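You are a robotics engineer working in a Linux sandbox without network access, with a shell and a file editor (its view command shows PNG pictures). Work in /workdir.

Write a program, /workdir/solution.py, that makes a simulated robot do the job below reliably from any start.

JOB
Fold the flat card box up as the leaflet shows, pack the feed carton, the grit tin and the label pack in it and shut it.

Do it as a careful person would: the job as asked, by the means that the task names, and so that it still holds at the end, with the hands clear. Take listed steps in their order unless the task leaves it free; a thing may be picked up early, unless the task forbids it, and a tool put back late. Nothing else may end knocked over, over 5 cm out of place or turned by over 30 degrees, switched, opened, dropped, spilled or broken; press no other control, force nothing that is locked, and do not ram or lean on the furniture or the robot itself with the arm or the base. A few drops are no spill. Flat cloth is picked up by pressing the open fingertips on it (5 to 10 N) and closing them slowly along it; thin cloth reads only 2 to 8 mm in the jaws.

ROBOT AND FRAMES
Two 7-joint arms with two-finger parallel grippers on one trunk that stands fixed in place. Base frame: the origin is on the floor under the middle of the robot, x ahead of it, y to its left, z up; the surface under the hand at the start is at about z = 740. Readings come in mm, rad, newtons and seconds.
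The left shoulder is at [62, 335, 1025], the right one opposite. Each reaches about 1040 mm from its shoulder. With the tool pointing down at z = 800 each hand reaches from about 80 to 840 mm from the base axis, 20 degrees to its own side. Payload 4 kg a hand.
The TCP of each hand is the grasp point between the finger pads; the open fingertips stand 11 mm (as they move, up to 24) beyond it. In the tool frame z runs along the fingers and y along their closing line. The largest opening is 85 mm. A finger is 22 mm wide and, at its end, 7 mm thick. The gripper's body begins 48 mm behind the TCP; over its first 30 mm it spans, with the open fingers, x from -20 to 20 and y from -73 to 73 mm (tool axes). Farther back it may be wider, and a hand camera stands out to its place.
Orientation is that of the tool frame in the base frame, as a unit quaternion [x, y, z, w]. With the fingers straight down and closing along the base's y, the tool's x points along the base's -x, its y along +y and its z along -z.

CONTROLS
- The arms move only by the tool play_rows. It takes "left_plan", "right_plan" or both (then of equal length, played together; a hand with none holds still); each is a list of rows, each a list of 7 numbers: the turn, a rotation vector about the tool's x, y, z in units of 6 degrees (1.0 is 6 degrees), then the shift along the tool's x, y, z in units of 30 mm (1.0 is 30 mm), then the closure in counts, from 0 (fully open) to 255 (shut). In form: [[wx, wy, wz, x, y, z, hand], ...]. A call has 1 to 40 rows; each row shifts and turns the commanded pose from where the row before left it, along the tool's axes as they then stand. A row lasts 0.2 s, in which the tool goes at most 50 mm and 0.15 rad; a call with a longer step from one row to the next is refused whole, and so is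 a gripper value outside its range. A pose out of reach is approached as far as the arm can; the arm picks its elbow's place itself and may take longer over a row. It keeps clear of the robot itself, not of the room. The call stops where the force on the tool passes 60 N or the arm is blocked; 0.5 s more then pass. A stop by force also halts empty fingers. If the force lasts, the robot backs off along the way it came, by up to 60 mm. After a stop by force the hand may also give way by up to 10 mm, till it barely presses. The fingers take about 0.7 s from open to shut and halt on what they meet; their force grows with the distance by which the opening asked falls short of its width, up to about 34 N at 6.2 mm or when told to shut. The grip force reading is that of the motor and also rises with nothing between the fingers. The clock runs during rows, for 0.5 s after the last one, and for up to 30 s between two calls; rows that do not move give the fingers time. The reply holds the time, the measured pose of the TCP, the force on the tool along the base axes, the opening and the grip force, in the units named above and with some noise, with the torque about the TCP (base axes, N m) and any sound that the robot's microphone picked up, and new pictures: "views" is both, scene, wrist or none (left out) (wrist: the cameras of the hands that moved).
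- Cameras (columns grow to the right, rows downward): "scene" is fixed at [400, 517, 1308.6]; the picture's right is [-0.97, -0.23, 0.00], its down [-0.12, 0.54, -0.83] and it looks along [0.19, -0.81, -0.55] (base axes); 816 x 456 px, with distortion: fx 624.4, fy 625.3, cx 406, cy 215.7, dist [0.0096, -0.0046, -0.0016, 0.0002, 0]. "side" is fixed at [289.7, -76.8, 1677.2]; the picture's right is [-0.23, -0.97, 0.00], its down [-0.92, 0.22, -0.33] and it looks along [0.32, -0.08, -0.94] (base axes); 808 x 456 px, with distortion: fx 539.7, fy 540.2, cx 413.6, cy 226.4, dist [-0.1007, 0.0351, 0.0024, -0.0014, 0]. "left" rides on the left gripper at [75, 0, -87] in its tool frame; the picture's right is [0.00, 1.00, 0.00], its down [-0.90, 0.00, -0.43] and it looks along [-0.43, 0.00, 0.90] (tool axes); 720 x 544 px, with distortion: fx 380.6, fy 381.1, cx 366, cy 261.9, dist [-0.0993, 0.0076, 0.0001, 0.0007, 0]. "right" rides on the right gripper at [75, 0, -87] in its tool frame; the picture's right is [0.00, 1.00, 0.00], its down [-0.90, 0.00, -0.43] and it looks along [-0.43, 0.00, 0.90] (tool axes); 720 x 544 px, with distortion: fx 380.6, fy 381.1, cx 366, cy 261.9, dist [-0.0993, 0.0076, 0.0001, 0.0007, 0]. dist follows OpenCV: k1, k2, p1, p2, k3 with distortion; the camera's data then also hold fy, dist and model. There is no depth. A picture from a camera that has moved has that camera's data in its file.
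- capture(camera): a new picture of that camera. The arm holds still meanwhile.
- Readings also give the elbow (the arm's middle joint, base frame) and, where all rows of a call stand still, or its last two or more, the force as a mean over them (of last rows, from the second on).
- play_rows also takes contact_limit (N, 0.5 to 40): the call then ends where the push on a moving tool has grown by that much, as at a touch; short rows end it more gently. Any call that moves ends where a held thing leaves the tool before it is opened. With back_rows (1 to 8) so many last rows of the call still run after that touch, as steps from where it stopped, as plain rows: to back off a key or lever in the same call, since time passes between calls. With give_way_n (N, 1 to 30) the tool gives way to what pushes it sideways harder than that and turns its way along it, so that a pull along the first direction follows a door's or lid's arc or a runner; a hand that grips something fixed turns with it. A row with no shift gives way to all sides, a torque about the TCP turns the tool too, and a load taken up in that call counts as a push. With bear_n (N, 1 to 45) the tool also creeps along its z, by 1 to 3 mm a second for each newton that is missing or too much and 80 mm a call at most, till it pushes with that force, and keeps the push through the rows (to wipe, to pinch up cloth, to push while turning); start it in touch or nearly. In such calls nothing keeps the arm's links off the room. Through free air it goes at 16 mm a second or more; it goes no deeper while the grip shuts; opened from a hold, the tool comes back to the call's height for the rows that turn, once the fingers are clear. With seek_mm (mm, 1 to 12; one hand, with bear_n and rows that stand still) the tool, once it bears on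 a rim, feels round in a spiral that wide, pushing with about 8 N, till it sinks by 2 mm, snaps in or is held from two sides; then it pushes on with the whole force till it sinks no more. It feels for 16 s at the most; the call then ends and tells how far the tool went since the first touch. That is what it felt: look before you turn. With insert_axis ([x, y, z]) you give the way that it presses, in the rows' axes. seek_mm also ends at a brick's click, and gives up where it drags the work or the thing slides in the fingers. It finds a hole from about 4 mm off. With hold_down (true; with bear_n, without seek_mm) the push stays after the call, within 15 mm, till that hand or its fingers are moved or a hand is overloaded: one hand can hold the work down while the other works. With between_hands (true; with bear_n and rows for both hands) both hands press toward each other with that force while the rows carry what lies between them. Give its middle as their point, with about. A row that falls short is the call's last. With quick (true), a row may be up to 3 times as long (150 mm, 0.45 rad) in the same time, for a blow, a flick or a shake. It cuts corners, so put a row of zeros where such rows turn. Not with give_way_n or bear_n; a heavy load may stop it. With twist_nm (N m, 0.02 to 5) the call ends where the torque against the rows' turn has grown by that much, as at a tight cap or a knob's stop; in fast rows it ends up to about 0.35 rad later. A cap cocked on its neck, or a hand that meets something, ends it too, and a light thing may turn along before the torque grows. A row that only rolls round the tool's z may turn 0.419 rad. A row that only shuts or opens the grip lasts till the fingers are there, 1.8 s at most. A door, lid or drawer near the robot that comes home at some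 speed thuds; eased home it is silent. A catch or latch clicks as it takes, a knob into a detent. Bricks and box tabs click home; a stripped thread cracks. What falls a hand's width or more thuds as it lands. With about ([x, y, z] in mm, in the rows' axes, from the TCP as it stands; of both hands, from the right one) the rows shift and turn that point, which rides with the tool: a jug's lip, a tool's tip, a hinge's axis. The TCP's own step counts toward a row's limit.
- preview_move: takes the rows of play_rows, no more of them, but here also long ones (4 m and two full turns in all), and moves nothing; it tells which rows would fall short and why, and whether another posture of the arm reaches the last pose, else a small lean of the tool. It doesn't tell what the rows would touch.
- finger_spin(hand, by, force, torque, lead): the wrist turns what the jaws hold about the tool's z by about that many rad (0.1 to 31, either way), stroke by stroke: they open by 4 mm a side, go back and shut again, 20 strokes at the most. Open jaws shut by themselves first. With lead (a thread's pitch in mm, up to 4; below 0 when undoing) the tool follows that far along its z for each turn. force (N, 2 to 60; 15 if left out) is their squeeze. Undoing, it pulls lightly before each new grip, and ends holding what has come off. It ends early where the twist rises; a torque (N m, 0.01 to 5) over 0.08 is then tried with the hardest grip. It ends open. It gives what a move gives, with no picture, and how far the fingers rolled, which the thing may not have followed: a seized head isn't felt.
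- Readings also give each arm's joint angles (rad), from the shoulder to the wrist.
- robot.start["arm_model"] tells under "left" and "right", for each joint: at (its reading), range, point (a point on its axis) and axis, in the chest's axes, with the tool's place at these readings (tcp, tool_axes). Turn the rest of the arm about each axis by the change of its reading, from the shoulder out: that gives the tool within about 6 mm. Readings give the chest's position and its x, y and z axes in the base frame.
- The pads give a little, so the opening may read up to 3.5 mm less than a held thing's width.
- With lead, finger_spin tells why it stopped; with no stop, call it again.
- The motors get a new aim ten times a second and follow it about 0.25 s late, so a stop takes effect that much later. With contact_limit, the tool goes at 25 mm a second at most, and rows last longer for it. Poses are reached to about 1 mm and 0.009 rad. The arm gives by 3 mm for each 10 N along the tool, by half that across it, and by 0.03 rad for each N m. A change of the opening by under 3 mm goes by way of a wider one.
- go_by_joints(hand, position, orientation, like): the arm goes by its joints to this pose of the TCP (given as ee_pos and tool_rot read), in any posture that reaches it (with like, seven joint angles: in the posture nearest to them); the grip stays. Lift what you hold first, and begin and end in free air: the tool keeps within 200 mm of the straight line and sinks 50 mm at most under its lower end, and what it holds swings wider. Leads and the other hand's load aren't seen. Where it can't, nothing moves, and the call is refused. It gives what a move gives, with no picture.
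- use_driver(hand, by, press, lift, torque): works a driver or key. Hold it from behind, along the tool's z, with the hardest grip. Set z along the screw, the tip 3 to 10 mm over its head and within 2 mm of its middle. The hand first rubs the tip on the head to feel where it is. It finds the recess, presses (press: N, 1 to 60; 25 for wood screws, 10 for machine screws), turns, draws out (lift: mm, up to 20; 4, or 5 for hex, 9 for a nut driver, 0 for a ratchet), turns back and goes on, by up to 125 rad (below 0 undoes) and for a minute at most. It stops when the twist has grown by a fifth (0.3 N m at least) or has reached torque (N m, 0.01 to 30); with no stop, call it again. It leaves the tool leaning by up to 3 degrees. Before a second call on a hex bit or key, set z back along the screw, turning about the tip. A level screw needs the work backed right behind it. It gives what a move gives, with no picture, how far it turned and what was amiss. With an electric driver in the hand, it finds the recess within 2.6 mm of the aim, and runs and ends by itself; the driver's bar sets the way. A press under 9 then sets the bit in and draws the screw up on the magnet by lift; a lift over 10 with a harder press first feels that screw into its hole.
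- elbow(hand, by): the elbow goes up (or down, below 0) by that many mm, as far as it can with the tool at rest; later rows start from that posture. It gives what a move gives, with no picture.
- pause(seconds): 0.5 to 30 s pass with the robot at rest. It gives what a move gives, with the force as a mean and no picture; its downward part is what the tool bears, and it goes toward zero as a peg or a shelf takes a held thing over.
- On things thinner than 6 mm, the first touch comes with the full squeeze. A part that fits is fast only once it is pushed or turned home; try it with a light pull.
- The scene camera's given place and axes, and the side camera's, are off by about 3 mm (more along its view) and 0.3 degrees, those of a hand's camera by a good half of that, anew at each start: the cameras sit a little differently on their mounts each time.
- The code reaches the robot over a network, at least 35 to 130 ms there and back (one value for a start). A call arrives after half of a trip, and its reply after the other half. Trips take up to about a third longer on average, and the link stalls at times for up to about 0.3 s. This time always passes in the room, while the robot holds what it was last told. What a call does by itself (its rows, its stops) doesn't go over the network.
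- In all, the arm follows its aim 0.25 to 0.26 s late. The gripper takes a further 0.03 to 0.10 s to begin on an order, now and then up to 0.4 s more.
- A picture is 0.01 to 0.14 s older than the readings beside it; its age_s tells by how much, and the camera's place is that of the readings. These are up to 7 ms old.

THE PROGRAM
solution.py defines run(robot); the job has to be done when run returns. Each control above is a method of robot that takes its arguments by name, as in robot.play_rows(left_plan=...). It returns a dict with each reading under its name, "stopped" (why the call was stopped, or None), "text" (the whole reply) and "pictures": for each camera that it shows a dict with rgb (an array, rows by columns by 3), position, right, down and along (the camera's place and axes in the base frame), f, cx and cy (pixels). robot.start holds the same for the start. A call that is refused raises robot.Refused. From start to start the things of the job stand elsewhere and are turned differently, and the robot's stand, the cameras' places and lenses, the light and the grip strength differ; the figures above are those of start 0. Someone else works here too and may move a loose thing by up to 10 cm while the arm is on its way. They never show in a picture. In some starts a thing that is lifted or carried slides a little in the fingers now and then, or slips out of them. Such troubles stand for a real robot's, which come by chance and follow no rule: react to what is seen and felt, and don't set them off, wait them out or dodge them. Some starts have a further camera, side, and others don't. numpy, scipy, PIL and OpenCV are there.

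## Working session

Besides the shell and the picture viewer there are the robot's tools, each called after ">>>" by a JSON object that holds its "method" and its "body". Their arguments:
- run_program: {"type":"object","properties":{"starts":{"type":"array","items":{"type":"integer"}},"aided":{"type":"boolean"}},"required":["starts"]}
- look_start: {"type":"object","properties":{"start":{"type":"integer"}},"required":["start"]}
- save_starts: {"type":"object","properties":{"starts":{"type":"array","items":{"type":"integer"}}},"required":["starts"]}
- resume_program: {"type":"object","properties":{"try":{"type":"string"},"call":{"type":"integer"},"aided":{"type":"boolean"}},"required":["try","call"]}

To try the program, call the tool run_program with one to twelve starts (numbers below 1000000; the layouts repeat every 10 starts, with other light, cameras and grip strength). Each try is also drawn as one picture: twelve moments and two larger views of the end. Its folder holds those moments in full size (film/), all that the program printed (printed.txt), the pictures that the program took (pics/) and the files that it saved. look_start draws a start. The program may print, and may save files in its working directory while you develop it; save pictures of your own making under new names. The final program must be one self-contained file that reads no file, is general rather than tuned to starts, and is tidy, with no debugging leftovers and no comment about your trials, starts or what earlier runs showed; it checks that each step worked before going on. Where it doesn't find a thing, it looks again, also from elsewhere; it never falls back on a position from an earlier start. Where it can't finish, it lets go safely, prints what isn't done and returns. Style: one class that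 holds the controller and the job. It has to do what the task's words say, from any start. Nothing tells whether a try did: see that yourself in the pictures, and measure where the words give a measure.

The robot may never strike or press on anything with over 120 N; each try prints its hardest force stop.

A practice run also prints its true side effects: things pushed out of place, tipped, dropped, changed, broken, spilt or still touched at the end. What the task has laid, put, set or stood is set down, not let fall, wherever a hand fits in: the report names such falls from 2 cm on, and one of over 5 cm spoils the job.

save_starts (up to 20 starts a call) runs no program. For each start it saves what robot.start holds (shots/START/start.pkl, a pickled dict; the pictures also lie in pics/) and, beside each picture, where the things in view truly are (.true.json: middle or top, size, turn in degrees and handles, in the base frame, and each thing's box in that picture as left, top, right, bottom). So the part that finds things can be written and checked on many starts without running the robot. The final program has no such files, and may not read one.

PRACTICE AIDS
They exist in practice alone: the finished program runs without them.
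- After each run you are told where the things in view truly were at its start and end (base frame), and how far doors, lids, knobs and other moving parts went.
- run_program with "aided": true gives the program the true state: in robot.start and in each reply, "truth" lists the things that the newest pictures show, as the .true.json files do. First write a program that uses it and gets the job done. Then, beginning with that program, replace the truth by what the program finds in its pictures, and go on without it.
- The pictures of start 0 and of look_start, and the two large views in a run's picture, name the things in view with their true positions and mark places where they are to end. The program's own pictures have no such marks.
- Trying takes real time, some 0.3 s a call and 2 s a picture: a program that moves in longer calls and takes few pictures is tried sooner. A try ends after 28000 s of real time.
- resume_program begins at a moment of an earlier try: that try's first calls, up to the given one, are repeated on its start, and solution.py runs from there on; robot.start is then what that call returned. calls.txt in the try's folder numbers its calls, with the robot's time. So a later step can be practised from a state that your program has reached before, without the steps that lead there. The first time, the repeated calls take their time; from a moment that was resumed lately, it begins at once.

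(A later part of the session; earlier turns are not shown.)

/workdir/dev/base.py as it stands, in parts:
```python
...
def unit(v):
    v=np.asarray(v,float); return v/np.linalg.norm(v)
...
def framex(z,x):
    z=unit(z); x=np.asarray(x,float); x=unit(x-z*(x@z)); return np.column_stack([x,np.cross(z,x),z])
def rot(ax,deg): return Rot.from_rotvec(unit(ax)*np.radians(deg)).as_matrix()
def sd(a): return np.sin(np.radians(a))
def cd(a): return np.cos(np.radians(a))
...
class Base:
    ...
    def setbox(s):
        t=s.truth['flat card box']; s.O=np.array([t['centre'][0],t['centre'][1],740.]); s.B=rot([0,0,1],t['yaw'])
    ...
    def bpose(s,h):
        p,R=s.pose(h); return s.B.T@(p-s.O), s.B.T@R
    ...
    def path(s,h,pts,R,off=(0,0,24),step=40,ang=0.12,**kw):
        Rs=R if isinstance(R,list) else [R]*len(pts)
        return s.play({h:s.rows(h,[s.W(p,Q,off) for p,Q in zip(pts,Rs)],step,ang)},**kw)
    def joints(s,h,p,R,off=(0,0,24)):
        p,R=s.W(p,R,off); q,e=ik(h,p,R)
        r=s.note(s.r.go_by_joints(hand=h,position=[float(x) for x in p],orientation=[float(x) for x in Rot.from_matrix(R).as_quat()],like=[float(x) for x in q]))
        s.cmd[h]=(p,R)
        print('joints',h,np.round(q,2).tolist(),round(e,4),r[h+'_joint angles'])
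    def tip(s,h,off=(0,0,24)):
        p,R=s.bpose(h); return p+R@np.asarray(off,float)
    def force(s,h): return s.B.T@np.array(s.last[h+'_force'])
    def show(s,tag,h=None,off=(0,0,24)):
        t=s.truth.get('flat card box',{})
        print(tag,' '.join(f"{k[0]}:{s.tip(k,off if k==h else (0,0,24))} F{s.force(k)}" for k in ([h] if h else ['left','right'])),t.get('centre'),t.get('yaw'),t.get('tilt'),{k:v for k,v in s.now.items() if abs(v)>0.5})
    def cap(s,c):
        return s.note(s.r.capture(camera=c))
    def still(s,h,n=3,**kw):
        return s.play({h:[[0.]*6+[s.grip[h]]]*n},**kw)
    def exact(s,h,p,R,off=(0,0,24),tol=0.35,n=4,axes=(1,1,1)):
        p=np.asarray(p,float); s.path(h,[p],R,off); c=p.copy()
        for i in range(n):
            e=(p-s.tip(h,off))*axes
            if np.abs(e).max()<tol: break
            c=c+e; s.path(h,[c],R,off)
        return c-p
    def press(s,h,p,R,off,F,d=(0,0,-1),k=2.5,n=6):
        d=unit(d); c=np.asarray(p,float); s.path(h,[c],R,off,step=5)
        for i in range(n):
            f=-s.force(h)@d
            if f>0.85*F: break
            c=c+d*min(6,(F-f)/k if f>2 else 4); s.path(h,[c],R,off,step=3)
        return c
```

```bash
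cd /workdir; cat runs/007_start1/calls.txt | tail -22; tail -8 runs/007_start1/printed.txt | cut -c1-100; ls runs/007_start1/pics
```

```text
20 32.5 s play_rows
21 33.3 s play_rows
22 34.8 s play_rows
23 35.6 s play_rows
24 36.4 s play_rows
25 37.1 s play_rows
26 38.1 s play_rows
27 39.1 s play_rows
28 40.1 s play_rows
29 41.1 s play_rows
30 41.8 s play_rows
31 42.6 s play_rows
32 43.6 s play_rows
33 45.5 s play_rows
34 46.5 s play_rows
35 47.7 s play_rows
36 48.6 s play_rows
37 49.8 s play_rows
38 49.9 s capture
39 51.3 s play_rows
40 56.9 s pause
41 58.1 s play_rows
hold l:[-1.5 19.4  4. ] F[-7.3  7.7 33.4] r:[-149.3   -6.3    6.3] F[ 0.6 -0.5  1.2] [536.0, -54.0, 
[-109.3   -9.1    1.8] [-0.5  0.9  1.2]
push l:[ 3.6 19.4  4.1] F[-0.   5.  32.7] r:[-128.    -1.     6.1] F[-15.7  -3.5   7.4] [541.0, -54.
a 6 Ft 0.2 Fr 0.3 r:[-109.3  -10.3    4.2] F[-0.3  0.6 -0.2] [542.0, -54.0, 741.0] 9.0 0 {'front wal
a 12 Ft 1.0 Fr -0.0 r:[-108.7  -10.2    7. ] F[ 0.   0.3 -1. ] [542.0, -54.0, 741.0] 9.0 0 {'front w
a 18 Ft -0.5 Fr -0.4 r:[-108.7  -10.4   10.4] F[ 0.4 -0.9  0.5] [542.0, -54.0, 741.0] 9.0 0 {'front 
released r:[-130.7  -10.9   39.6] F[ 0.1  0.1 -0.7] [542.0, -54.0, 741.0] 9.0 0 {'front wall': 0.6}
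later r:[-130.5  -10.7   39.3] F[-0.  -0.2  0.3] [542.0, -54.0, 741.0] 9.0 0 {'front wall': 0.6}
047_side.json
047_side.png
```

View /workdir/runs/007_start1/film.png

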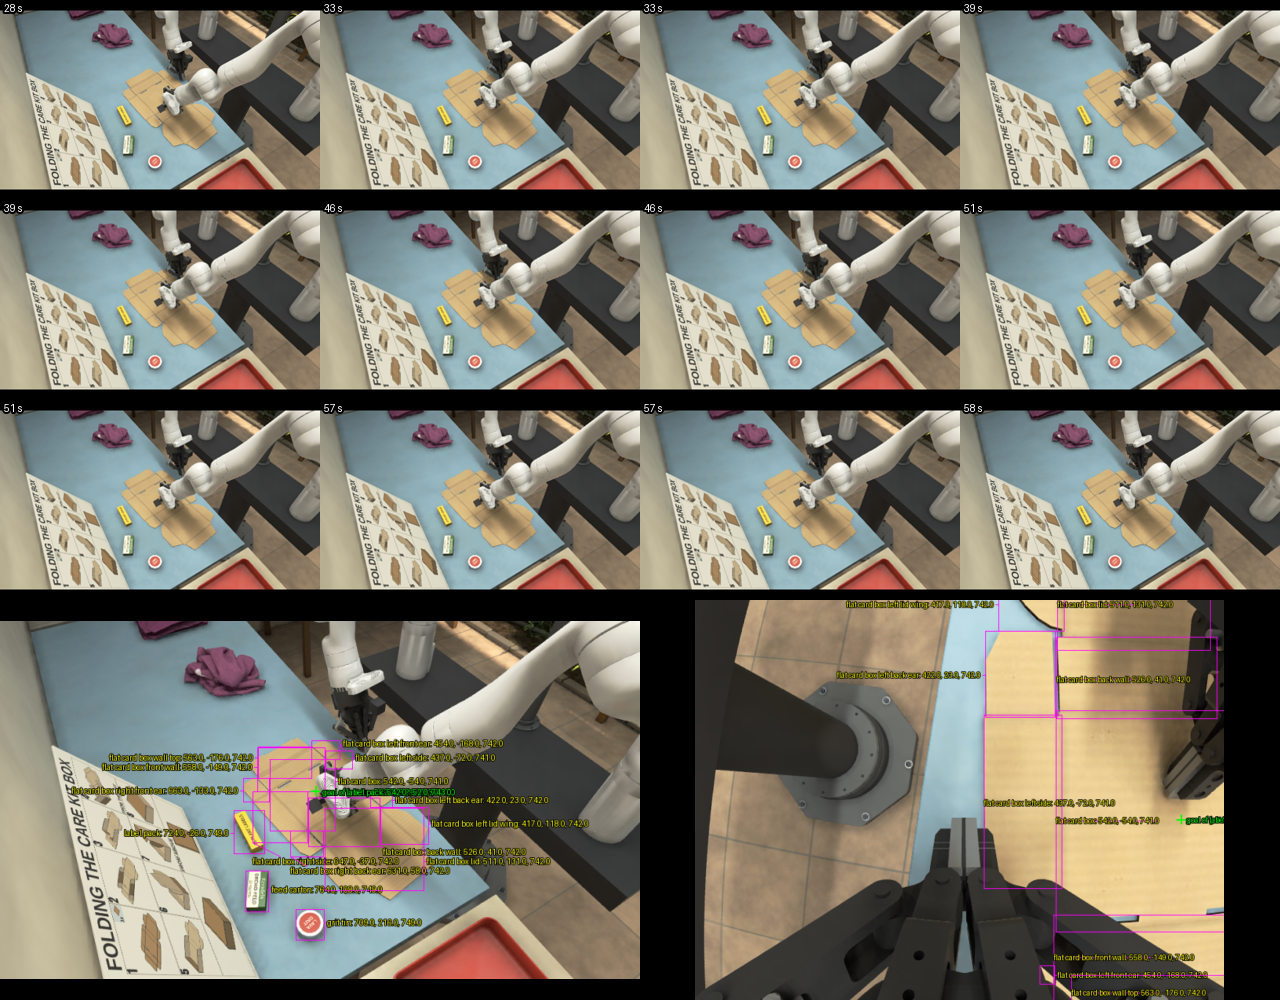

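```bash
cd /workdir; cat > dev/e7.py <<'E'
def run(robot):
    b=Base(robot); b.setbox()
    b.cap('right'); b.cap('left'); b.show('x')
    print(b.bpose('right'), b.last['right_finger_gap'],b.last['right_torque'])
    R=framex([0,sd(25),-cd(25)],[0,1,0])
    print(np.degrees(Rot.from_matrix(b.bpose('right')[1]@R.T).as_rotvec()))
E
cat dev/base.py dev/e7.py > solution.py
```

```text
(no output)
```

>>> {"method": "resume_program", "body": {"try": "007_start1", "call": 31, "aided": true}}

```text
start 1: the program ran to its end; ended at 43 s after 2 calls; force stops 0; side effects: kit box is still touched; kit box left side is still touched; picture: runs/008_start1/film.png
truly, at the start (base frame, mm): flat card box middle [533.0, -49.0, 741.0], turned 9.0 degrees; feed carton middle [764.0, 108.0, 749.0], turned 61.0 degrees; flat card box inside top [533.0, -47.0, 743.0], turned 9.0 degrees; grit tin middle [709.0, 216.0, 749.0], turned 13.0 degrees; label pack middle [724.0, -26.0, 749.0], turned -91.0 degrees; flat card box front wall middle [549.0, -144.0, 741.0], turned to -0.0 degrees (shut 90.0, open 0.0); flat card box wall top middle [553.0, -171.0, 741.0], turned to -0.0 degrees (shut 90.0, open 0.0); flat card box inner wall middle [557.0, -199.0, 741.0], turned to 0.0 degrees (shut 90.0, open 0.0); flat card box left front ear middle [444.0, -162.0, 741.0], turned to -0.0 degrees (shut 90.0, open 0.0); flat card box left side middle [428.0, -66.0, 741.0], turned to -0.0 degrees (shut 90.0, open 0.0); flat card box right front ear middle [653.0, -128.0, 741.0], turned to -0.0 degrees (shut 90.0, open 0.0); flat card box right side middle [638.0, -32.0, 741.0], turned to -0.0 degrees (shut 90.0, open 0.0); flat card box back wall middle [518.0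, 46.0, 741.0], turned to -0.0 degrees (shut 90.0, open 0.0); flat card box left back ear middle [413.0, 29.0, 741.0], turned to 0.0 degrees (shut 90.0, open 0.0); flat card box lid flap middle [490.0, 221.0, 741.0], turned to 0.0 degrees (shut 90.0, open 0.0); flat card box right back ear middle [623.0, 63.0, 741.0], turned to 0.0 degrees (shut 90.0, open 0.0)
truly, at the end (base frame, mm): flat card box middle [539.0, -54.0, 741.0], turned 9.0 degrees; feed carton middle [764.0, 108.0, 749.0], turned 61.0 degrees; flat card box inside top [538.0, -53.0, 743.0], turned 9.0 degrees; grit tin middle [709.0, 216.0, 749.0], turned 13.0 degrees; label pack middle [724.0, -26.0, 749.0], turned -91.0 degrees; flat card box left side middle [434.0, -71.0, 741.0], turned to 0.0 degrees (shut 90.0, open 0.0); flat card box back wall middle [523.0, 41.0, 742.0], turned to 0.2 degrees (shut 90.0, open 0.0); flat card box left front ear middle [449.0, -167.0, 742.0], turned to 0.0 degrees (shut 90.0, open 0.0); flat card box left back ear middle [419.0, 23.0, 742.0], turned to 0.4 degrees (shut 90.0, open 0.0); flat card box right side middle [644.0, -37.0, 741.0], turned to 0.1 degrees (shut 90.0, open 0.0); flat card box right back ear middle [628.0, 57.0, 742.0], turned to 0.1 degrees (shut 90.0, open 0.0); flat card box front wall middle [554.0, -149.0, 742.0], turned to 0.3 degrees (shut 90.0, open 0.0); flat card box lid middle [509.0, 131.0, 742.0], turned to -0.2 degrees (shut 90.0, open 0.0); flat card box wall top middle [558.0, -177.0, 742.0], turned to 0.0 degrees (shut 90.0, open 0.0); flat card box right front ear middle [659.0, -134.0, 742.0], turned to -0.0 degrees (shut 90.0, open 0.0); flat card box left lid wing middle [414.0, 118.0, 742.0], turned to -0.0 degrees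 (shut 90.0, open 0.0)
truly, parts that move: flat card box front wall turns from 90 (shut) to 0 (open) degrees: -0 at the start, -0 to 0.3 on the way, 0.3 at the end; flat card box wall top turns from 90 (shut) to 0 (open) degrees: -0 at the start, -0 to -0 on the way, 0 at the end; flat card box inner wall turns from 90 (shut) to 0 (open) degrees: 0 at the start, 0 to 0 on the way, 0 at the end; flat card box left front ear turns from 90 (shut) to 0 (open) degrees: -0 at the start, -0 to -0 on the way, 0 at the end; flat card box left side turns from 90 (shut) to 0 (open) degrees: -0 at the start, -0 to 0.1 on the way, 0 at the end; flat card box right front ear turns from 90 (shut) to 0 (open) degrees: -0 at the start, -0 to -0 on the way, -0 at the end; flat card box right side turns from 90 (shut) to 0 (open) degrees: -0 at the start, -0 to 0.1 on the way, 0.1 at the end; flat card box back wall turns from 90 (shut) to 0 (open) degrees: -0 at the start, -0 to 0.2 on the way, 0.2 at the end
x l:[-2.  20.   3.8] F[-2.1  6.7 34.4] r:[-118.7    0.2    7.3] F[-2.9 -0.5  4.3] [539.0, -54.0, 741.0] 9.0 0 {}
(array([-118.7,  -10. ,   29.1]), array([[ 0. ,  1. , -0. ],
       [ 0.9, -0. ,  0.4],
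       [ 0.4, -0. , -0.9]])) 0.1 [-0.01, 0.04, 0.0]
[-0.   0.1 -0.1]
```

```bash
cd /workdir; cat >> dev/base.py <<'E'
    def setgrip(s,h,c):
        s.grip[h]=c; s.still(h,4)
        g=s.last[h+'_finger_gap']; return g
def ext(g): return np.sqrt(57.5**2-(g/2-5.7)**2)-33.2
E
cat > dev/e8.py <<'E'
def run(robot):
    b=Base(robot); b.setbox()
    RL=framex([0,-sd(35),-cd(35)],[1,0,0])
    b.path('left',[b.tip('left')+[0,0,10],[0,30,15]],RL)
    c=b.press('left',[0,30,5],RL,(0,0,24),25); b.show('hold')
    b.path('right',[b.tip('right')+[0,0,30]],b.bpose('right')[1])
    g=b.setgrip('right',130); print('gap',g)
    b.setbox(); y=-25; w=g/2+3.5
    n=np.array([1.,0,0]); 
    def pose(xa,za,xb,zb,phi):
        dy=np.sqrt((2*w)**2-(xa-xb)**2-(za-zb)**2)
        A=np.array([xa,y+w,za]); Bp=np.array([xb,y+w-dy,zb])
        yd=unit(Bp-A); z=n*sd(phi)-np.array([0,0,cd(phi)]); z=unit(z-yd*(z@yd))
        return A,np.column_stack([np.cross(yd,z),yd,z])
    off=(11,-w,ext(g))
    offB=(11,w,ext(g))
    A,R=pose(-136,0.5,-140,2,0); print(R)
    b.path('right',[A+[0,0,20]],R,off)
    bias=b.exact('right',A,R,off); b.show('down','right',off)
    d=6.5
    def go(*ks):
        ps=[pose(*k) for k in ks]
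        b.path('right',[p[0]+bias for p in ps],[p[1] for p in ps],off,step=3,ang=0.05); b.still('right')
        th=b.now['left side']; F=b.force('right')
        b.show(f'{np.round(ks[-1],1)} Ft {-F[0]*sd(th)-F[2]*cd(th):.1f} Fr {-F[0]*cd(th)+F[2]*sd(th):.1f} B {b.tip("right",offB)}','right',off)
    go((-130+d,0.5,-134+d,2,1.5))
    go((-130+d,7.5,-134+d,1.0,1.5))
    go((-132+d,7.5,-132+d,1.0,2))
    go((-135+d,7.5,-130+d,1.0,2))
    b.cap('right')
    for a in range(14,140,8):
        r=48.5-d-min(a-10,30)*0.2; a2=a-7
        xb=-81.5-r*cd(a2); zb=1+r*sd(a2)-2
        go((xb-5,zb+6.5,xb,zb,min(25,a-8)))
        if b.now['left side']<3: break
    b.cap('side')
    b.path('right',[[-150,y,50]],b.bpose('right')[1],off,step=10); b.show('released','right',off)
    robot.pause(seconds=5); b.still('right'); b.show('later','right',off)
    robot.pause(seconds=30); b.still('right'); b.show('later','right',off)
E
cat dev/base.py dev/e8.py > solution.py
```

```text
(no output)
```

>>> {"method": "resume_program", "body": {"try": "003_start1", "call": 16, "aided": true}}

```text
start 1: the program ran to its end; ended at 94 s after 28 calls; force stops 0; side effects: kit box is still touched; picture: runs/009_start1/film.png
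truly, at the start (base frame, mm): flat card box middle [533.0, -49.0, 741.0], turned 9.0 degrees; feed carton middle [764.0, 108.0, 749.0], turned 61.0 degrees; flat card box inside top [533.0, -47.0, 743.0], turned 9.0 degrees; grit tin middle [709.0, 216.0, 749.0], turned 13.0 degrees; label pack middle [724.0, -26.0, 749.0], turned -91.0 degrees; flat card box front wall middle [549.0, -144.0, 741.0], turned to -0.0 degrees (shut 90.0, open 0.0); flat card box wall top middle [553.0, -171.0, 741.0], turned to -0.0 degrees (shut 90.0, open 0.0); flat card box inner wall middle [557.0, -199.0, 741.0], turned to 0.0 degrees (shut 90.0, open 0.0); flat card box left front ear middle [444.0, -162.0, 741.0], turned to -0.0 degrees (shut 90.0, open 0.0); flat card box left side middle [428.0, -66.0, 741.0], turned to -0.0 degrees (shut 90.0, open 0.0); flat card box right front ear middle [653.0, -128.0, 741.0], turned to -0.0 degrees (shut 90.0, open 0.0); flat card box right side middle [638.0, -32.0, 741.0], turned to -0.0 degrees (shut 90.0, open 0.0); flat card box back wall middle [518.0, 46.0, 741.0], turned to -0.0 degrees (shut 90.0, open 0.0); flat card box left back ear middle [413.0, 29.0, 741.0], turned to 0.0 degrees (shut 90.0, open 0.0); flat card box lid flap middle [490.0, 221.0, 741.0], turned to 0.0 degrees (shut 90.0, open 0.0); flat card box right back ear middle [623.0, 63.0, 741.0], turned to 0.0 degrees (shut 90.0, open 0.0)
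truly, at the end (base frame, mm): flat card box middle [540.0, -55.0, 741.0], turned 10.0 degrees; feed carton middle [764.0, 108.0, 749.0], turned 61.0 degrees; flat card box inside top [539.0, -53.0, 743.0], turned 10.0 degrees; grit tin middle [709.0, 216.0, 749.0], turned 13.0 degrees; label pack middle [724.0, -26.0, 749.0], turned -91.0 degrees; flat card box back wall middle [524.0, 40.0, 742.0], turned to 0.2 degrees (shut 90.0, open 0.0); flat card box left front ear middle [451.0, -169.0, 742.0], turned to -0.0 degrees (shut 90.0, open 0.0); flat card box left side middle [435.0, -73.0, 742.0], turned to 0.8 degrees (shut 90.0, open 0.0); flat card box left back ear middle [419.0, 22.0, 742.0], turned to 0.1 degrees (shut 90.0, open 0.0); flat card box right side middle [644.0, -37.0, 742.0], turned to 0.1 degrees (shut 90.0, open 0.0); flat card box right back ear middle [628.0, 57.0, 742.0], turned to 0.1 degrees (shut 90.0, open 0.0); flat card box front wall middle [556.0, -150.0, 742.0], turned to 0.2 degrees (shut 90.0, open 0.0); flat card box lid middle [508.0, 130.0, 742.0], turned to -0.2 degrees (shut 90.0, open 0.0); flat card box wall top middle [560.0, -177.0, 742.0], turned to -0.0 degrees (shut 90.0, open 0.0); flat card box left lid wing middle [414.0, 117.0, 742.0], turned to -0.0 degrees (shut 90.0, open 0.0); flat card box right lid wing middle [602.0, 149.0, 742.0], turned to 0.0 degrees (shut 90.0, open 0.0)
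truly, parts that move: flat card box front wall turns from 90 (shut) to 0 (open) degrees: -0 at the start, -0 to 0.2 on the way, 0.2 at the end; flat card box wall top turns from 90 (shut) to 0 (open) degrees: -0 at the start, -0 to -0 on the way, -0 at the end; flat card box inner wall turns from 90 (shut) to 0 (open) degrees: 0 at the start, 0 to 0 on the way, 0 at the end; flat card box left front ear turns from 90 (shut) to 0 (open) degrees: -0 at the start, -0 to -0 on the way, -0 at the end; flat card box left side turns from 90 (shut) to 0 (open) degrees: -0 at the start, -0 to 6.1 on the way, 0.8 at the end; flat card box right front ear turns from 90 (shut) to 0 (open) degrees: -0 at the start, -0 to -0 on the way, -0 at the end; flat card box right side turns from 90 (shut) to 0 (open) degrees: -0 at the start, -0 to 0.1 on the way, 0.1 at the end; flat card box back wall turns from 90 (shut) to 0 (open) degrees: -0 at the start, -0 to 0.2 on the way, 0.2 at the end
hold l:[-2.1 29.2  3.9] F[-5.2  6.1 22.7] r:[-149.2   -6.7    6.1] F[ 0.9 -0.  -0.1] [536.0, -54.0, 741.0] 9.0 0 {}
gap 42.3
[[ 1.  -0.1 -0. ]
 [-0.1 -1.  -0. ]
 [ 0.   0.  -1. ]]
down r:[-135.7    0.4    0.2] F[ 0.4 -0.7  0.9] [536.0, -54.0, 741.0] 9.0 0 {}
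[-123.5    0.5 -127.5    2.     1.5] Ft -1.1 Fr 5.5 B [-131.8  -49.8    1.8] r:[-128.3   -0.6    0.5] F[-5.5  0.5  1.1] [538.0, -55.0, 741.0] 9.0 0 {}
[-123.5    7.5 -127.5    1.     1.5] Ft -1.2 Fr 5.4 B [-131.   -48.7    0.3] r:[-127.2    0.     6.5] F[-5.2 -0.4  1.8] [539.0, -55.0, 741.0] 9.0 0 {'left side': 6.1}
[-125.5    7.5 -125.5    1.     2. ] Ft -1.1 Fr 2.9 B [-127.3  -49.2    0.6] r:[-127.1   -0.3    7.1] F[-2.9 -0.2  1.2] [539.0, -55.0, 741.0] 9.0 0 {'left side': 1.1}
[-128.5    7.5 -123.5    1.     2. ] Ft -4.3 Fr 6.1 B [-127.2  -48.9    0.6] r:[-131.8   -0.2    7.2] F[-6.  -0.5  4.4] [539.0, -55.0, 741.0] 9.0 0 {'left side': 0.9}
[-127.4   10.5 -122.4    4.     6. ] Ft 1.4 Fr 4.1 B [-126.4  -49.5    2.2] r:[-131.2   -0.9    8.6] F[-4.1 -1.3 -1.2] [539.0, -55.0, 741.0] 10.0 0 {'left side': 2.9}
released r:[-150.5  -24.8   49.4] F[ 0.7  0.1 -0.4] [539.0, -55.0, 741.0] 10.0 0 {'left side': 0.9}
later r:[-150.6  -24.7   49. ] F[-1.4  0.3  0.5] [540.0, -55.0, 741.0] 10.0 0 {'left side': 0.9}
later r:[-150.6  -24.7   49. ] F[-0.2 -0.4  0.3] [540.0, -55.0, 741.0] 10.0 0 {'left side': 0.8}
```

```bash
cd /workdir; cat > dev/e9.py <<'E'
def run(robot):
    b=Base(robot); b.setbox()
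    RL=framex([0,-sd(40),-cd(40)],[1,0,0])
    b.path('left',[b.tip('left')+[0,0,10],[30,50,15]],RL)
    c=b.press('left',[30,50,5],RL,(0,0,24),30); b.show('hold')
    b.path('right',[b.tip('right')+[0,0,30]],b.bpose('right')[1])
    g=b.setgrip('right',0); print('gap',g)
    y=-10
    for lean,phi,F in ((15,6,10),(15,8,16)):
        b.setbox()
        R=rot([0,1,0],-phi)@framex([0,sd(lean),-cd(lean)],[0,1,0]); off=(-11,-g/2,ext(g))
        b.path('right',[[-140,y,20]],R,off)
        bias=b.exact('right',[-134,y,1.2],R,off); b.show('down','right',off)
        c=b.press('right',bias+[-128,y,1.0],R,off,F,d=(1,0,0),k=1.5); print(c,bias); b.show('push','right',off)
        print(np.degrees(Rot.from_matrix(b.bpose('right')[1]@R.T).as_rotvec()),b.last['right_finger_gap'])
        b.cap('right')
        t=b.tip('right',off); d=c-t; b.setbox(); t=b.tip('right',off); c=t+d
        for a in range(5,140,5):
            p=np.array([-81.5-48.5*cd(a),y,48.5*sd(a)+t[2]])
            b.path('right',[p+[d[0]*cd(a),d[1],d[2]-0.3*d[0]*sd(a)]],R,off); b.still('right'); th=b.now['left side']; Fv=b.force('right')
            b.show(f'a {a} Ft {-Fv[0]*sd(th)-Fv[2]*cd(th):.1f} Fr {-Fv[0]*cd(th)+Fv[2]*sd(th):.1f}','right',off)
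            if th<a/2-2 or a>=60: break
        b.path('right',[[-140,y,40]],R,off,step=10); b.show('released','right',off)
        if th>30: break
    robot.pause(seconds=5); b.still('right'); b.show('later','right',off)
E
cat dev/base.py dev/e9.py > solution.py
```

```text
(no output)
```

>>> {"method": "resume_program", "body": {"try": "003_start1", "call": 16, "aided": true}}

```text
start 1: the program ran to its end; ended at 81 s after 50 calls; force stops 0; side effects: kit box is still touched; picture: runs/010_start1/film.png
truly, at the start (base frame, mm): flat card box middle [533.0, -49.0, 741.0], turned 9.0 degrees; feed carton middle [764.0, 108.0, 749.0], turned 61.0 degrees; flat card box inside top [533.0, -47.0, 743.0], turned 9.0 degrees; grit tin middle [709.0, 216.0, 749.0], turned 13.0 degrees; label pack middle [724.0, -26.0, 749.0], turned -91.0 degrees; flat card box front wall middle [549.0, -144.0, 741.0], turned to -0.0 degrees (shut 90.0, open 0.0); flat card box wall top middle [553.0, -171.0, 741.0], turned to -0.0 degrees (shut 90.0, open 0.0); flat card box inner wall middle [557.0, -199.0, 741.0], turned to 0.0 degrees (shut 90.0, open 0.0); flat card box left front ear middle [444.0, -162.0, 741.0], turned to -0.0 degrees (shut 90.0, open 0.0); flat card box left side middle [428.0, -66.0, 741.0], turned to -0.0 degrees (shut 90.0, open 0.0); flat card box right front ear middle [653.0, -128.0, 741.0], turned to -0.0 degrees (shut 90.0, open 0.0); flat card box right side middle [638.0, -32.0, 741.0], turned to -0.0 degrees (shut 90.0, open 0.0); flat card box back wall middle [518.0, 46.0, 741.0], turned to -0.0 degrees (shut 90.0, open 0.0); flat card box left back ear middle [413.0, 29.0, 741.0], turned to 0.0 degrees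 (shut 90.0, open 0.0); flat card box lid flap middle [490.0, 221.0, 741.0], turned to 0.0 degrees (shut 90.0, open 0.0); flat card box right back ear middle [623.0, 63.0, 741.0], turned to 0.0 degrees (shut 90.0, open 0.0)
truly, at the end (base frame, mm): flat card box middle [545.0, -53.0, 741.0], turned 10.0 degrees; feed carton middle [764.0, 108.0, 749.0], turned 61.0 degrees; flat card box inside top [545.0, -51.0, 743.0], turned 10.0 degrees; grit tin middle [709.0, 216.0, 749.0], turned 13.0 degrees; label pack middle [724.0, -26.0, 749.0], turned -91.0 degrees; flat card box back wall middle [528.0, 42.0, 741.0], turned to 0.2 degrees (shut 90.0, open 0.0); flat card box left side middle [441.0, -72.0, 743.0], turned to 4.6 degrees (shut 90.0, open 0.0); flat card box right back ear middle [633.0, 60.0, 742.0], turned to 0.2 degrees (shut 90.0, open 0.0); flat card box right side middle [650.0, -34.0, 742.0], turned to 0.2 degrees (shut 90.0, open 0.0); flat card box left front ear middle [459.0, -168.0, 744.0], turned to -0.0 degrees (shut 90.0, open 0.0); flat card box left back ear middle [424.0, 22.0, 743.0], turned to 0.1 degrees (shut 90.0, open 0.0); flat card box lid middle [512.0, 131.0, 742.0], turned to -0.1 degrees (shut 90.0, open 0.0); flat card box right lid wing middle [605.0, 152.0, 742.0], turned to 0.0 degrees (shut 90.0, open 0.0); flat card box front wall middle [563.0, -147.0, 742.0], turned to 0.1 degrees (shut 90.0, open 0.0); flat card box wall top middle [568.0, -175.0, 742.0], turned to -0.0 degrees (shut 90.0, open 0.0); flat card box left lid wing middle [417.0, 117.0, 742.0], turned to -0.0 degrees (shut 90.0, open 0.0)
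truly, parts that move: flat card box front wall turns from 90 (shut) to 0 (open) degrees: -0 at the start, -0 to 0.2 on the way, 0.1 at the end; flat card box wall top turns from 90 (shut) to 0 (open) degrees: -0 at the start, -0 to -0 on the way, -0 at the end; flat card box inner wall turns from 90 (shut) to 0 (open) degrees: 0 at the start, 0 to 0 on the way, -0 at the end; flat card box left front ear turns from 90 (shut) to 0 (open) degrees: -0 at the start, -0 to -0 on the way, -0 at the end; flat card box left side turns from 90 (shut) to 0 (open) degrees: -0 at the start, -0 to 20.4 on the way, 4.6 at the end; flat card box right front ear turns from 90 (shut) to 0 (open) degrees: -0 at the start, -0 to -0 on the way, -0 at the end; flat card box right side turns from 90 (shut) to 0 (open) degrees: -0 at the start, -0 to 0.2 on the way, 0.2 at the end; flat card box back wall turns from 90 (shut) to 0 (open) degrees: -0 at the start, -0 to 0.2 on the way, 0.2 at the end
hold l:[28.3 49.   4.9] F[-5.8  5.7 26.7] r:[-149.2   -6.7    6.2] F[-0.6  0.7 -0.1] [537.0, -53.0, 741.0] 9.0 0 {}
gap 85.2
down r:[-133.8   -9.7    0.9] F[-0.4 -0.1  0.5] [537.0, -54.0, 741.0] 9.0 0 {}
[-121.2   -9.7    0.2] [ 1.5  0.3 -0.8]
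push r:[-128.4  -10.4    0.1] F[-9.2 -2.8  2.8] [538.0, -54.0, 741.0] 9.0 0 {}
[-0.   1.3  0.4] 85.7
a 5 Ft 0.8 Fr 7.8 r:[-128.3  -10.8    2.1] F[-7.8 -2.7 -0.5] [539.0, -54.0, 741.0] 9.0 0 {'left side': 2.4}
a 10 Ft 2.1 Fr 7.2 r:[-127.7  -11.     5.1] F[-7.4 -2.1 -1.4] [540.0, -54.0, 741.0] 9.0 0 {'left side': 5.7}
a 15 Ft 1.7 Fr 7.0 r:[-126.5  -11.     9.4] F[-7.2 -2.1 -0.4] [540.0, -54.0, 741.0] 9.0 0 {'left side': 10.4}
a 20 Ft 2.6 Fr 6.8 r:[-124.9  -11.1   13.2] F[-7.2 -1.5 -0.9] [541.0, -54.0, 741.0] 10.0 0 {'left side': 13.7}
a 25 Ft -0.2 Fr -0.8 r:[-119.    -9.9   19.6] F[ 0.8 -0.7  0.2] [541.0, -54.0, 741.0] 10.0 0 {}
released r:[-140.   -11.    39.6] F[-0.2 -0.5 -0.3] [541.0, -54.0, 741.0] 10.0 0 {}
down r:[-134.4  -10.9    1.5] F[-0.5 -0.7  0. ] [541.0, -54.0, 741.0] 10.0 0 {}
[-116.4  -10.3    1.3] [-0.  -0.3  0.3]
push r:[-126.3  -11.9    0.9] F[-13.9  -2.6   4.2] [544.0, -53.0, 741.0] 10.0 0 {}
[-0.3  2.   0.5] 85.4
a 5 Ft -0.5 Fr 11.9 r:[-128.7  -12.3    2.5] F[-11.9  -5.    0.9] [545.0, -53.0, 741.0] 10.0 0 {'left side': 2.1}
a 10 Ft 1.1 Fr 11.8 r:[-128.2  -12.1    6.2] F[-11.8  -5.4   0.2] [545.0, -53.0, 741.0] 10.0 0 {'left side': 6.4}
a 15 Ft 2.4 Fr 10.6 r:[-126.9  -12.2   10.1] F[-10.9  -4.   -0.3] [545.0, -53.0, 741.0] 10.0 0 {'left side': 11.4}
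a 20 Ft 3.1 Fr 10.1 r:[-125.8  -12.2   13.4] F[-10.6  -2.9  -0.4] [545.0, -53.0, 741.0] 10.0 0 {'left side': 15.0}
a 25 Ft 3.8 Fr 9.6 r:[-124.1  -11.6   18. ] F[-10.3  -3.6  -0.2] [546.0, -53.0, 741.0] 10.0 0 {'left side': 20.4}
a 30 Ft 0.4 Fr 0.3 r:[-114.8   -9.7   23.2] F[-0.3  0.4 -0.4] [546.0, -53.0, 741.0] 10.0 0 {'left side': 4.6}
released r:[-140.5  -11.5   40.1] F[ 0.4 -0.1  0.1] [546.0, -53.0, 741.0] 10.0 0 {'left side': 4.6}
later r:[-140.4  -11.1   39.6] F[-0.4  0.2  0. ] [545.0, -53.0, 741.0] 10.0 0 {'left side': 4.6}
```

```bash
cd /workdir; tail -2 runs/010_start1/calls.txt; cat > dev/e10.py <<'E'
def run(robot):
    b=Base(robot); b.setbox()
    b.grip['left']=255
    b.setgrip('right',255)
    y=-10
    R=rot([0,1,0],-10)@framex([0,sd(15),-cd(15)],[0,1,0]); off=(-11,7,24)
    b.path('right',[[-140,y,20]],R,off)
    bias=b.exact('right',[-135,y,3],R,off); b.show('down','right',off)
    def P(a,r): return bias+[-81.5-r*cd(a)-1.5*sd(a),y,1.5+r*sd(a)-1.5*cd(a)]
    def go(a,r):
        b.path('right',[P(a,r)],R,off,step=4); b.still('right'); th=b.now['left side']; Fv=b.force('right')
        b.show(f'a {a} Ft {-Fv[0]*sd(th)-Fv[2]*cd(th):.1f} Fr {-Fv[0]*cd(th)+Fv[2]*sd(th):.1f}','right',off)
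    go(5,44); go(12,42); go(20,40); go(30,40); go(45,40); go(60,40); go(30,45); go(60,40); go(75,40); go(90,40); go(70,40); go(50,40); go(70,40); go(90,40);go(105,40); go(120,40); go(110,40); go(100,40); go(90,40); go(70,40)
    robot.pause(seconds=10); b.still('right'); b.show('later','right',off)
    robot.pause(seconds=30); b.still('right'); b.show('later','right',off)
    robot.pause(seconds=30); b.still('right'); b.show('later','right',off)
    b.cap('side')
E
cat dev/base.py dev/e10.py > solution.py
```

```text
65 80.1 s pause
66 81.3 s play_rows
```

>>> {"method": "resume_program", "body": {"try": "010_start1", "call": 66, "aided": true}}

```text
start 1: the program ran to its end; ended at 212 s after 54 calls; force stops 0; side effects: kit box is still touched; kit box left side is still touched; picture: runs/011_start1/film.png
truly, at the start (base frame, mm): flat card box middle [533.0, -49.0, 741.0], turned 9.0 degrees; feed carton middle [764.0, 108.0, 749.0], turned 61.0 degrees; flat card box inside top [533.0, -47.0, 743.0], turned 9.0 degrees; grit tin middle [709.0, 216.0, 749.0], turned 13.0 degrees; label pack middle [724.0, -26.0, 749.0], turned -91.0 degrees; flat card box front wall middle [549.0, -144.0, 741.0], turned to -0.0 degrees (shut 90.0, open 0.0); flat card box wall top middle [553.0, -171.0, 741.0], turned to -0.0 degrees (shut 90.0, open 0.0); flat card box inner wall middle [557.0, -199.0, 741.0], turned to 0.0 degrees (shut 90.0, open 0.0); flat card box left front ear middle [444.0, -162.0, 741.0], turned to -0.0 degrees (shut 90.0, open 0.0); flat card box left side middle [428.0, -66.0, 741.0], turned to -0.0 degrees (shut 90.0, open 0.0); flat card box right front ear middle [653.0, -128.0, 741.0], turned to -0.0 degrees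 (shut 90.0, open 0.0); flat card box right side middle [638.0, -32.0, 741.0], turned to -0.0 degrees (shut 90.0, open 0.0); flat card box back wall middle [518.0, 46.0, 741.0], turned to -0.0 degrees (shut 90.0, open 0.0); flat card box left back ear middle [413.0, 29.0, 741.0], turned to 0.0 degrees (shut 90.0, open 0.0); flat card box lid flap middle [490.0, 221.0, 741.0], turned to 0.0 degrees (shut 90.0, open 0.0); flat card box right back ear middle [623.0, 63.0, 741.0], turned to 0.0 degrees (shut 90.0, open 0.0)
truly, at the end (base frame, mm): flat card box middle [546.0, -54.0, 741.0], turned 11.0 degrees; feed carton middle [764.0, 108.0, 749.0], turned 61.0 degrees; flat card box inside top [545.0, -52.0, 743.0], turned 11.0 degrees; grit tin middle [709.0, 216.0, 749.0], turned 13.0 degrees; label pack middle [724.0, -26.0, 749.0], turned -91.0 degrees; flat card box left side middle [459.0, -70.0, 765.0], turned to 73.8 degrees (shut 90.0, open 0.0); flat card box back wall middle [527.0, 41.0, 741.0], turned to 0.3 degrees (shut 90.0, open 0.0); flat card box right back ear middle [632.0, 61.0, 742.0], turned to 0.3 degrees (shut 90.0, open 0.0); flat card box left front ear middle [478.0, -166.0, 765.0], turned to -0.0 degrees (shut 90.0, open 0.0); flat card box right side middle [650.0, -33.0, 742.0], turned to 0.2 degrees (shut 90.0, open 0.0); flat card box left back ear middle [441.0, 24.0, 765.0], turned to 0.1 degrees (shut 90.0, open 0.0); flat card box lid middle [510.0, 130.0, 742.0], turned to -0.3 degrees (shut 90.0, open 0.0); flat card box right lid wing middle [603.0, 151.0, 742.0], turned to 0.0 degrees (shut 90.0, open 0.0); flat card box front wall middle [564.0, -148.0, 742.0], turned to 0.1 degrees (shut 90.0, open 0.0); flat card box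 wall top middle [569.0, -175.0, 742.0], turned to -0.0 degrees (shut 90.0, open 0.0); flat card box left lid wing middle [416.0, 115.0, 742.0], turned to -0.0 degrees (shut 90.0, open 0.0)
truly, parts that move: flat card box front wall turns from 90 (shut) to 0 (open) degrees: -0 at the start, -0 to 0.2 on the way, 0.1 at the end; flat card box wall top turns from 90 (shut) to 0 (open) degrees: -0 at the start, -0 to -0 on the way, -0 at the end; flat card box inner wall turns from 90 (shut) to 0 (open) degrees: 0 at the start, 0 to 0 on the way, -0 at the end; flat card box left front ear turns from 90 (shut) to 0 (open) degrees: -0 at the start, -0 to -0 on the way, -0 at the end; flat card box left side turns from 90 (shut) to 0 (open) degrees: -0 at the start, -0 to 114.6 on the way, 73.8 at the end; flat card box right front ear turns from 90 (shut) to 0 (open) degrees: -0 at the start, -0 to -0 on the way, -0 at the end; flat card box right side turns from 90 (shut) to 0 (open) degrees: -0 at the start, -0 to 0.2 on the way, 0.2 at the end; flat card box back wall turns from 90 (shut) to 0 (open) degrees: -0 at the start, -0 to 0.3 on the way, 0.3 at the end
 2.9}
a 5 Ft 0.1 Fr 2.9 r:[-128.    -9.3    3.9] F[-2.9  0.5  0.1] [545.0, -53.0, 741.0] 10.0 0 {'left side': 3.3}
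a 12 Ft 1.4 Fr 5.8 r:[-127.5   -9.6    7.5] F[-5.9  0.9 -0.6] [545.0, -53.0, 741.0] 10.0 0 {'left side': 7.6}
a 20 Ft 2.8 Fr 7.1 r:[-125.5   -9.8   11.2] F[-7.6 -0.9 -1.2] [545.0, -53.0, 741.0] 10.0 0 {'left side': 12.6}
a 30 Ft 3.3 Fr 6.7 r:[-123.3   -9.9   17.9] F[-7.4 -0.6 -0.7] [546.0, -53.0, 741.0] 11.0 0 {'left side': 20.7}
a 45 Ft 4.1 Fr 9.5 r:[-117.7  -10.1   27. ] F[-10.2  -2.4   1.8] [546.0, -53.0, 741.0] 11.0 0 {'left side': 33.2}
a 60 Ft 3.4 Fr 13.4 r:[-109.4  -10.1   36.7] F[-11.5  -1.8   7.7] [546.0, -53.0, 741.0] 11.0 0 {'left side': 48.1}
a 30 Ft 0.3 Fr 2.8 r:[-121.8  -10.2   23. ] F[-2.7 -0.2  1. ] [546.0, -53.0, 741.0] 11.0 0 {'left side': 26.1}
a 60 Ft 3.6 Fr 11.2 r:[-109.1  -10.2   36.6] F[-10.2  -1.4   5.9] [546.0, -53.0, 741.0] 11.0 0 {'left side': 48.0}
a 75 Ft 3.1 Fr 13.0 r:[-96.9  -9.9  44.3] F[-8.1 -2.5 10.7] [546.0, -53.0, 741.0] 11.0 0 {'left side': 66.5}
a 90 Ft 2.4 Fr 12.1 r:[-83.7  -9.8  47.6] F[-3.8 -0.3 11.7] [546.0, -53.0, 741.0] 11.0 0 {'left side': 83.1}
a 70 Ft 1.8 Fr 10.2 r:[-98.8 -10.1  42.8] F[-6.1 -1.6  8.4] [546.0, -53.0, 741.0] 11.0 0 {'left side': 64.2}
a 50 Ft -0.3 Fr 9.6 r:[-112.5  -10.2   33.4] F[-6.6 -3.   6.9] [546.0, -53.0, 741.0] 11.0 0 {'left side': 44.1}
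a 70 Ft 2.1 Fr 11.7 r:[-100.4  -10.1   42.3] F[-7.3 -1.9  9.3] [546.0, -53.0, 741.0] 11.0 0 {'left side': 62.0}
a 90 Ft 2.1 Fr 5.2 r:[-83.5  -9.6  43.4] F[-2.5 -0.8  5. ] [546.0, -53.0, 741.0] 11.0 0 {'left side': 85.6}
a 105 Ft 3.2 Fr 3.3 r:[-73.   -9.6  43.3] F[-2.6  1.8  3.8] [546.0, -53.0, 741.0] 11.0 0 {'left side': 99.1}
a 120 Ft 2.9 Fr 3.2 r:[-62.2  -9.5  39.2] F[-1.3 -0.1  4.1] [546.0, -53.0, 741.0] 11.0 0 {'left side': 114.6}
a 110 Ft 1.6 Fr 0.9 r:[-68.3  -9.7  41.1] F[-1.3 -0.3  1.3] [546.0, -53.0, 741.0] 11.0 0 {'left side': 107.0}
a 100 Ft 1.7 Fr 3.4 r:[-74.9  -9.7  42.6] F[-1.2  0.2  3.6] [546.0, -53.0, 741.0] 11.0 0 {'left side': 99.1}
a 90 Ft 0.9 Fr 2.9 r:[-82.4  -9.9  42.9] F[-0.8  0.5  2.9] [546.0, -53.0, 741.0] 11.0 0 {'left side': 90.5}
a 70 Ft 1.0 Fr 2.9 r:[-96.2 -10.1  40.3] F[-1.8  0.3  2.5] [546.0, -53.0, 741.0] 11.0 0 {'left side': 73.9}
later r:[-96.2 -10.3  40.3] F[-0.5 -0.4  3.5] [546.0, -53.0, 741.0] 11.0 0 {'left side': 73.8}
later r:[-96.4 -10.4  40.3] F[-2.7 -0.9  3.4] [546.0, -53.0, 741.0] 11.0 0 {'left side': 73.8}
later r:[-96.4 -10.5  40.3] F[-2.3 -0.9  3.6] [546.0, -54.0, 741.0] 11.0 0 {'left side': 73.8}
```

```bash
cd /workdir; tail -1 runs/011_start1/calls.txt; cat > dev/e11.py <<'E'
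def run(robot):
    b=Base(robot); b.setbox()
    y=-10
    R=rot([0,1,0],-10)@framex([0,sd(15),-cd(15)],[0,1,0]); off=(-11,7,24)
    def P(a,r): return np.array([-81.5-r*cd(a)-1.5*sd(a),y,1.5+r*sd(a)-1.5*cd(a)])
    def go(aa,r,show=True):
        b.path('right',[P(a,r) for a in aa],R,off,step=6); b.still('right'); th=b.now['left side']; Fv=b.force('right')
        print(aa[-1],th,f'Ft {-Fv[0]*sd(th)-Fv[2]*cd(th):.1f}')
    go([70],60); go([40],60); go([40],38)
    for top in (100,120,135,150,165):
        go(list(range(50,top,10))+[top],38); go(list(range(top,39,-10)),38)
    robot.pause(seconds=10); b.still('right'); b.show('later','right',off)
    robot.pause(seconds=30); b.still('right'); b.show('later','right',off)
    robot.pause(seconds=30); b.still('right'); b.show('later','right',off)
    b.cap('side')
E
cat dev/base.py dev/e11.py > solution.py
```

```text
120 211.6 s capture
```

>>> {"method": "resume_program", "body": {"try": "011_start1", "call": 120, "aided": true}}

```text
start 1: the program ran to its end; ended at 350 s after 33 calls; force stops 0; side effects: kit box is still touched; picture: runs/012_start1/film.png
truly, at the start (base frame, mm): flat card box middle [533.0, -49.0, 741.0], turned 9.0 degrees; feed carton middle [764.0, 108.0, 749.0], turned 61.0 degrees; flat card box inside top [533.0, -47.0, 743.0], turned 9.0 degrees; grit tin middle [709.0, 216.0, 749.0], turned 13.0 degrees; label pack middle [724.0, -26.0, 749.0], turned -91.0 degrees; flat card box front wall middle [549.0, -144.0, 741.0], turned to -0.0 degrees (shut 90.0, open 0.0); flat card box wall top middle [553.0, -171.0, 741.0], turned to -0.0 degrees (shut 90.0, open 0.0); flat card box inner wall middle [557.0, -199.0, 741.0], turned to 0.0 degrees (shut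 90.0, open 0.0); flat card box left front ear middle [444.0, -162.0, 741.0], turned to -0.0 degrees (shut 90.0, open 0.0); flat card box left side middle [428.0, -66.0, 741.0], turned to -0.0 degrees (shut 90.0, open 0.0); flat card box right front ear middle [653.0, -128.0, 741.0], turned to -0.0 degrees (shut 90.0, open 0.0); flat card box right side middle [638.0, -32.0, 741.0], turned to -0.0 degrees (shut 90.0, open 0.0); flat card box back wall middle [518.0, 46.0, 741.0], turned to -0.0 degrees (shut 90.0, open 0.0); flat card box left back ear middle [413.0, 29.0, 741.0], turned to 0.0 degrees (shut 90.0, open 0.0); flat card box lid flap middle [490.0, 221.0, 741.0], turned to 0.0 degrees (shut 90.0, open 0.0); flat card box right back ear middle [623.0, 63.0, 741.0], turned to 0.0 degrees (shut 90.0, open 0.0)
truly, at the end (base frame, mm): flat card box middle [545.0, -54.0, 741.0], turned 11.0 degrees; feed carton middle [764.0, 108.0, 749.0], turned 61.0 degrees; flat card box inside top [545.0, -53.0, 743.0], turned 11.0 degrees; grit tin middle [709.0, 216.0, 749.0], turned 13.0 degrees; label pack middle [724.0, -26.0, 749.0], turned -91.0 degrees; flat card box left side middle [464.0, -70.0, 766.0], turned to 87.4 degrees (shut 90.0, open 0.0); flat card box back wall middle [526.0, 40.0, 742.0], turned to 0.3 degrees (shut 90.0, open 0.0); flat card box right back ear middle [630.0, 60.0, 742.0], turned to 0.3 degrees (shut 90.0, open 0.0); flat card box left front ear middle [467.0, -165.0, 765.0], turned to -30.9 degrees (shut 90.0, open 0.0); flat card box left back ear middle [432.0, 17.0, 765.0], turned to -31.0 degrees (shut 90.0, open 0.0); flat card box right side middle [649.0, -34.0, 742.0], turned to 0.3 degrees (shut 90.0, open 0.0);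 flat card box lid middle [509.0, 129.0, 742.0], turned to -0.3 degrees (shut 90.0, open 0.0); flat card box right lid wing middle [602.0, 151.0, 742.0], turned to 0.0 degrees (shut 90.0, open 0.0); flat card box front wall middle [564.0, -149.0, 742.0], turned to -0.0 degrees (shut 90.0, open 0.0); flat card box wall top middle [569.0, -176.0, 742.0], turned to -0.0 degrees (shut 90.0, open 0.0); flat card box left lid wing middle [414.0, 114.0, 742.0], turned to -0.0 degrees (shut 90.0, open 0.0)
truly, parts that move: flat card box front wall turns from 90 (shut) to 0 (open) degrees: -0 at the start, -0 to 0.1 on the way, -0 at the end; flat card box wall top turns from 90 (shut) to 0 (open) degrees: -0 at the start, -0 to -0 on the way, -0 at the end; flat card box inner wall turns from 90 (shut) to 0 (open) degrees: 0 at the start, 0 to 0 on the way, -0 at the end; flat card box left front ear turns from 90 (shut) to 0 (open) degrees: -0 at the start, -61.9 to -0 on the way, -30.9 at the end; flat card box left side turns from 90 (shut) to 0 (open) degrees: -0 at the start, -0 to 156.3 on the way, 87.4 at the end; flat card box right front ear turns from 90 (shut) to 0 (open) degrees: -0 at the start, -0 to -0 on the way, -0 at the end; flat card box right side turns from 90 (shut) to 0 (open) degrees: -0 at the start, -0 to 0.3 on the way, 0.3 at the end; flat card box back wall turns from 90 (shut) to 0 (open) degrees: -0 at the start, -0 to 0.3 on the way, 0.3 at the end
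70 61.2 Ft 0.4
40 61.2 Ft 0.5
40 61.2 Ft -0.6
100 102.5 Ft 1.6
40 61.2 Ft -0.1
120 119.3 Ft 3.2
40 66.3 Ft -0.6
135 132.9 Ft 3.1
45 73.7 Ft 0.1
150 142.0 Ft 10.4
40 80.2 Ft -0.4
165 156.2 Ft 11.8
45 87.4 Ft -0.1
later r:[-108.6   -9.7   27.1] F[-0.2  0.6 -0.2] [545.0, -54.0, 741.0] 11.0 0 {'left side': 87.4, 'left front ear': -31.0, 'left back ear': -31.0}
later r:[-108.6   -9.7   27.1] F[-0.7  0.3 -0.6] [545.0, -54.0, 741.0] 11.0 0 {'left side': 87.4, 'left front ear': -31.0, 'left back ear': -31.0}
later r:[-108.6   -9.7   27.1] F[-0.6  0.8  0.3] [545.0, -54.0, 741.0] 11.0 0 {'left side': 87.4, 'left front ear': -30.9, 'left back ear': -31.0}
```

```bash
cd /workdir; pip list 2>/dev/null | head -30; cat > dev/e12.py <<'E'
def run(robot):
    b=Base(robot); b.setbox(); O,B=b.O,b.B
    b.O=np.zeros(3); b.B=np.eye(3)
    b.setgrip('right',255); b.setgrip('left',255)
    z=(0,0,0)
    RLc=framex([0,-cd(25.5),sd(25.5)],[0,0,1])
    RLc=framex([0,-cd(10),-sd(10)],[0,0,1])
    RLc=framex([0,-1,0],[0,0,1])
    b.joints('left',[520,90,1050],framex([0,-cd(20),sd(20)],[0,0,1]),z)
    b.joints('right',[520,-200,1000],framex([0,0,-1],[1,0,0]),z); b.cap('left')
    b.path('right',[[520,-200,1000]],framex([0,0,-1],[0,1,0]),z); b.cap('left')
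    b.setgrip('right',0); b.cap('left'); b.setgrip('right',255)
    b.joints('left',[520,150,1000],framex([0,-sd(45),-cd(45)],[0,-1,0]),z)
    b.joints('right',[520,-50,1000],framex([0,sd(15),-cd(15)],[0,-1,0]),z)
    for y in range(0,141,10):
        r=b.path('right',[[520,y,1000]],framex([0,sd(15),-cd(15)],[0,-1,0]),z); b.show(f'{y}')
        if 'short' in r['text'] or r['stopped']: break
    b.cap('side')
    b.path('right',[[520,-150,1000]],framex([0,sd(15),-cd(15)],[0,-1,0]),z)
    b.path('left',[[500,300,1000]],framex([0,0,-1],[0,-1,0]),z)
    b.O,b.B=O,B
    g=b.setgrip('right',0); R=framex([0,0,-1],[1,0,0]); off=(0,0,11)
    b.joints('right',[0,40,100],R,off)
    c=b.press('right',[0,40,5],R,off,10); b.show('press','right',off)
    b.path('right',[c+[0,-120,0]],R,off,step=10); b.show('drag','right',off)
    b.path('right',[c+[0,-120,0]],rot([0,0,1],-35)@R,off,step=10,ang=0.05); b.show('turn','right',off)
    b.path('right',[c+[0,-120,100]],rot([0,0,1],-35)@R,off,step=20); b.show('up','right',off)
E
cat dev/base.py dev/e12.py > solution.py
```

```text
(no output)
```

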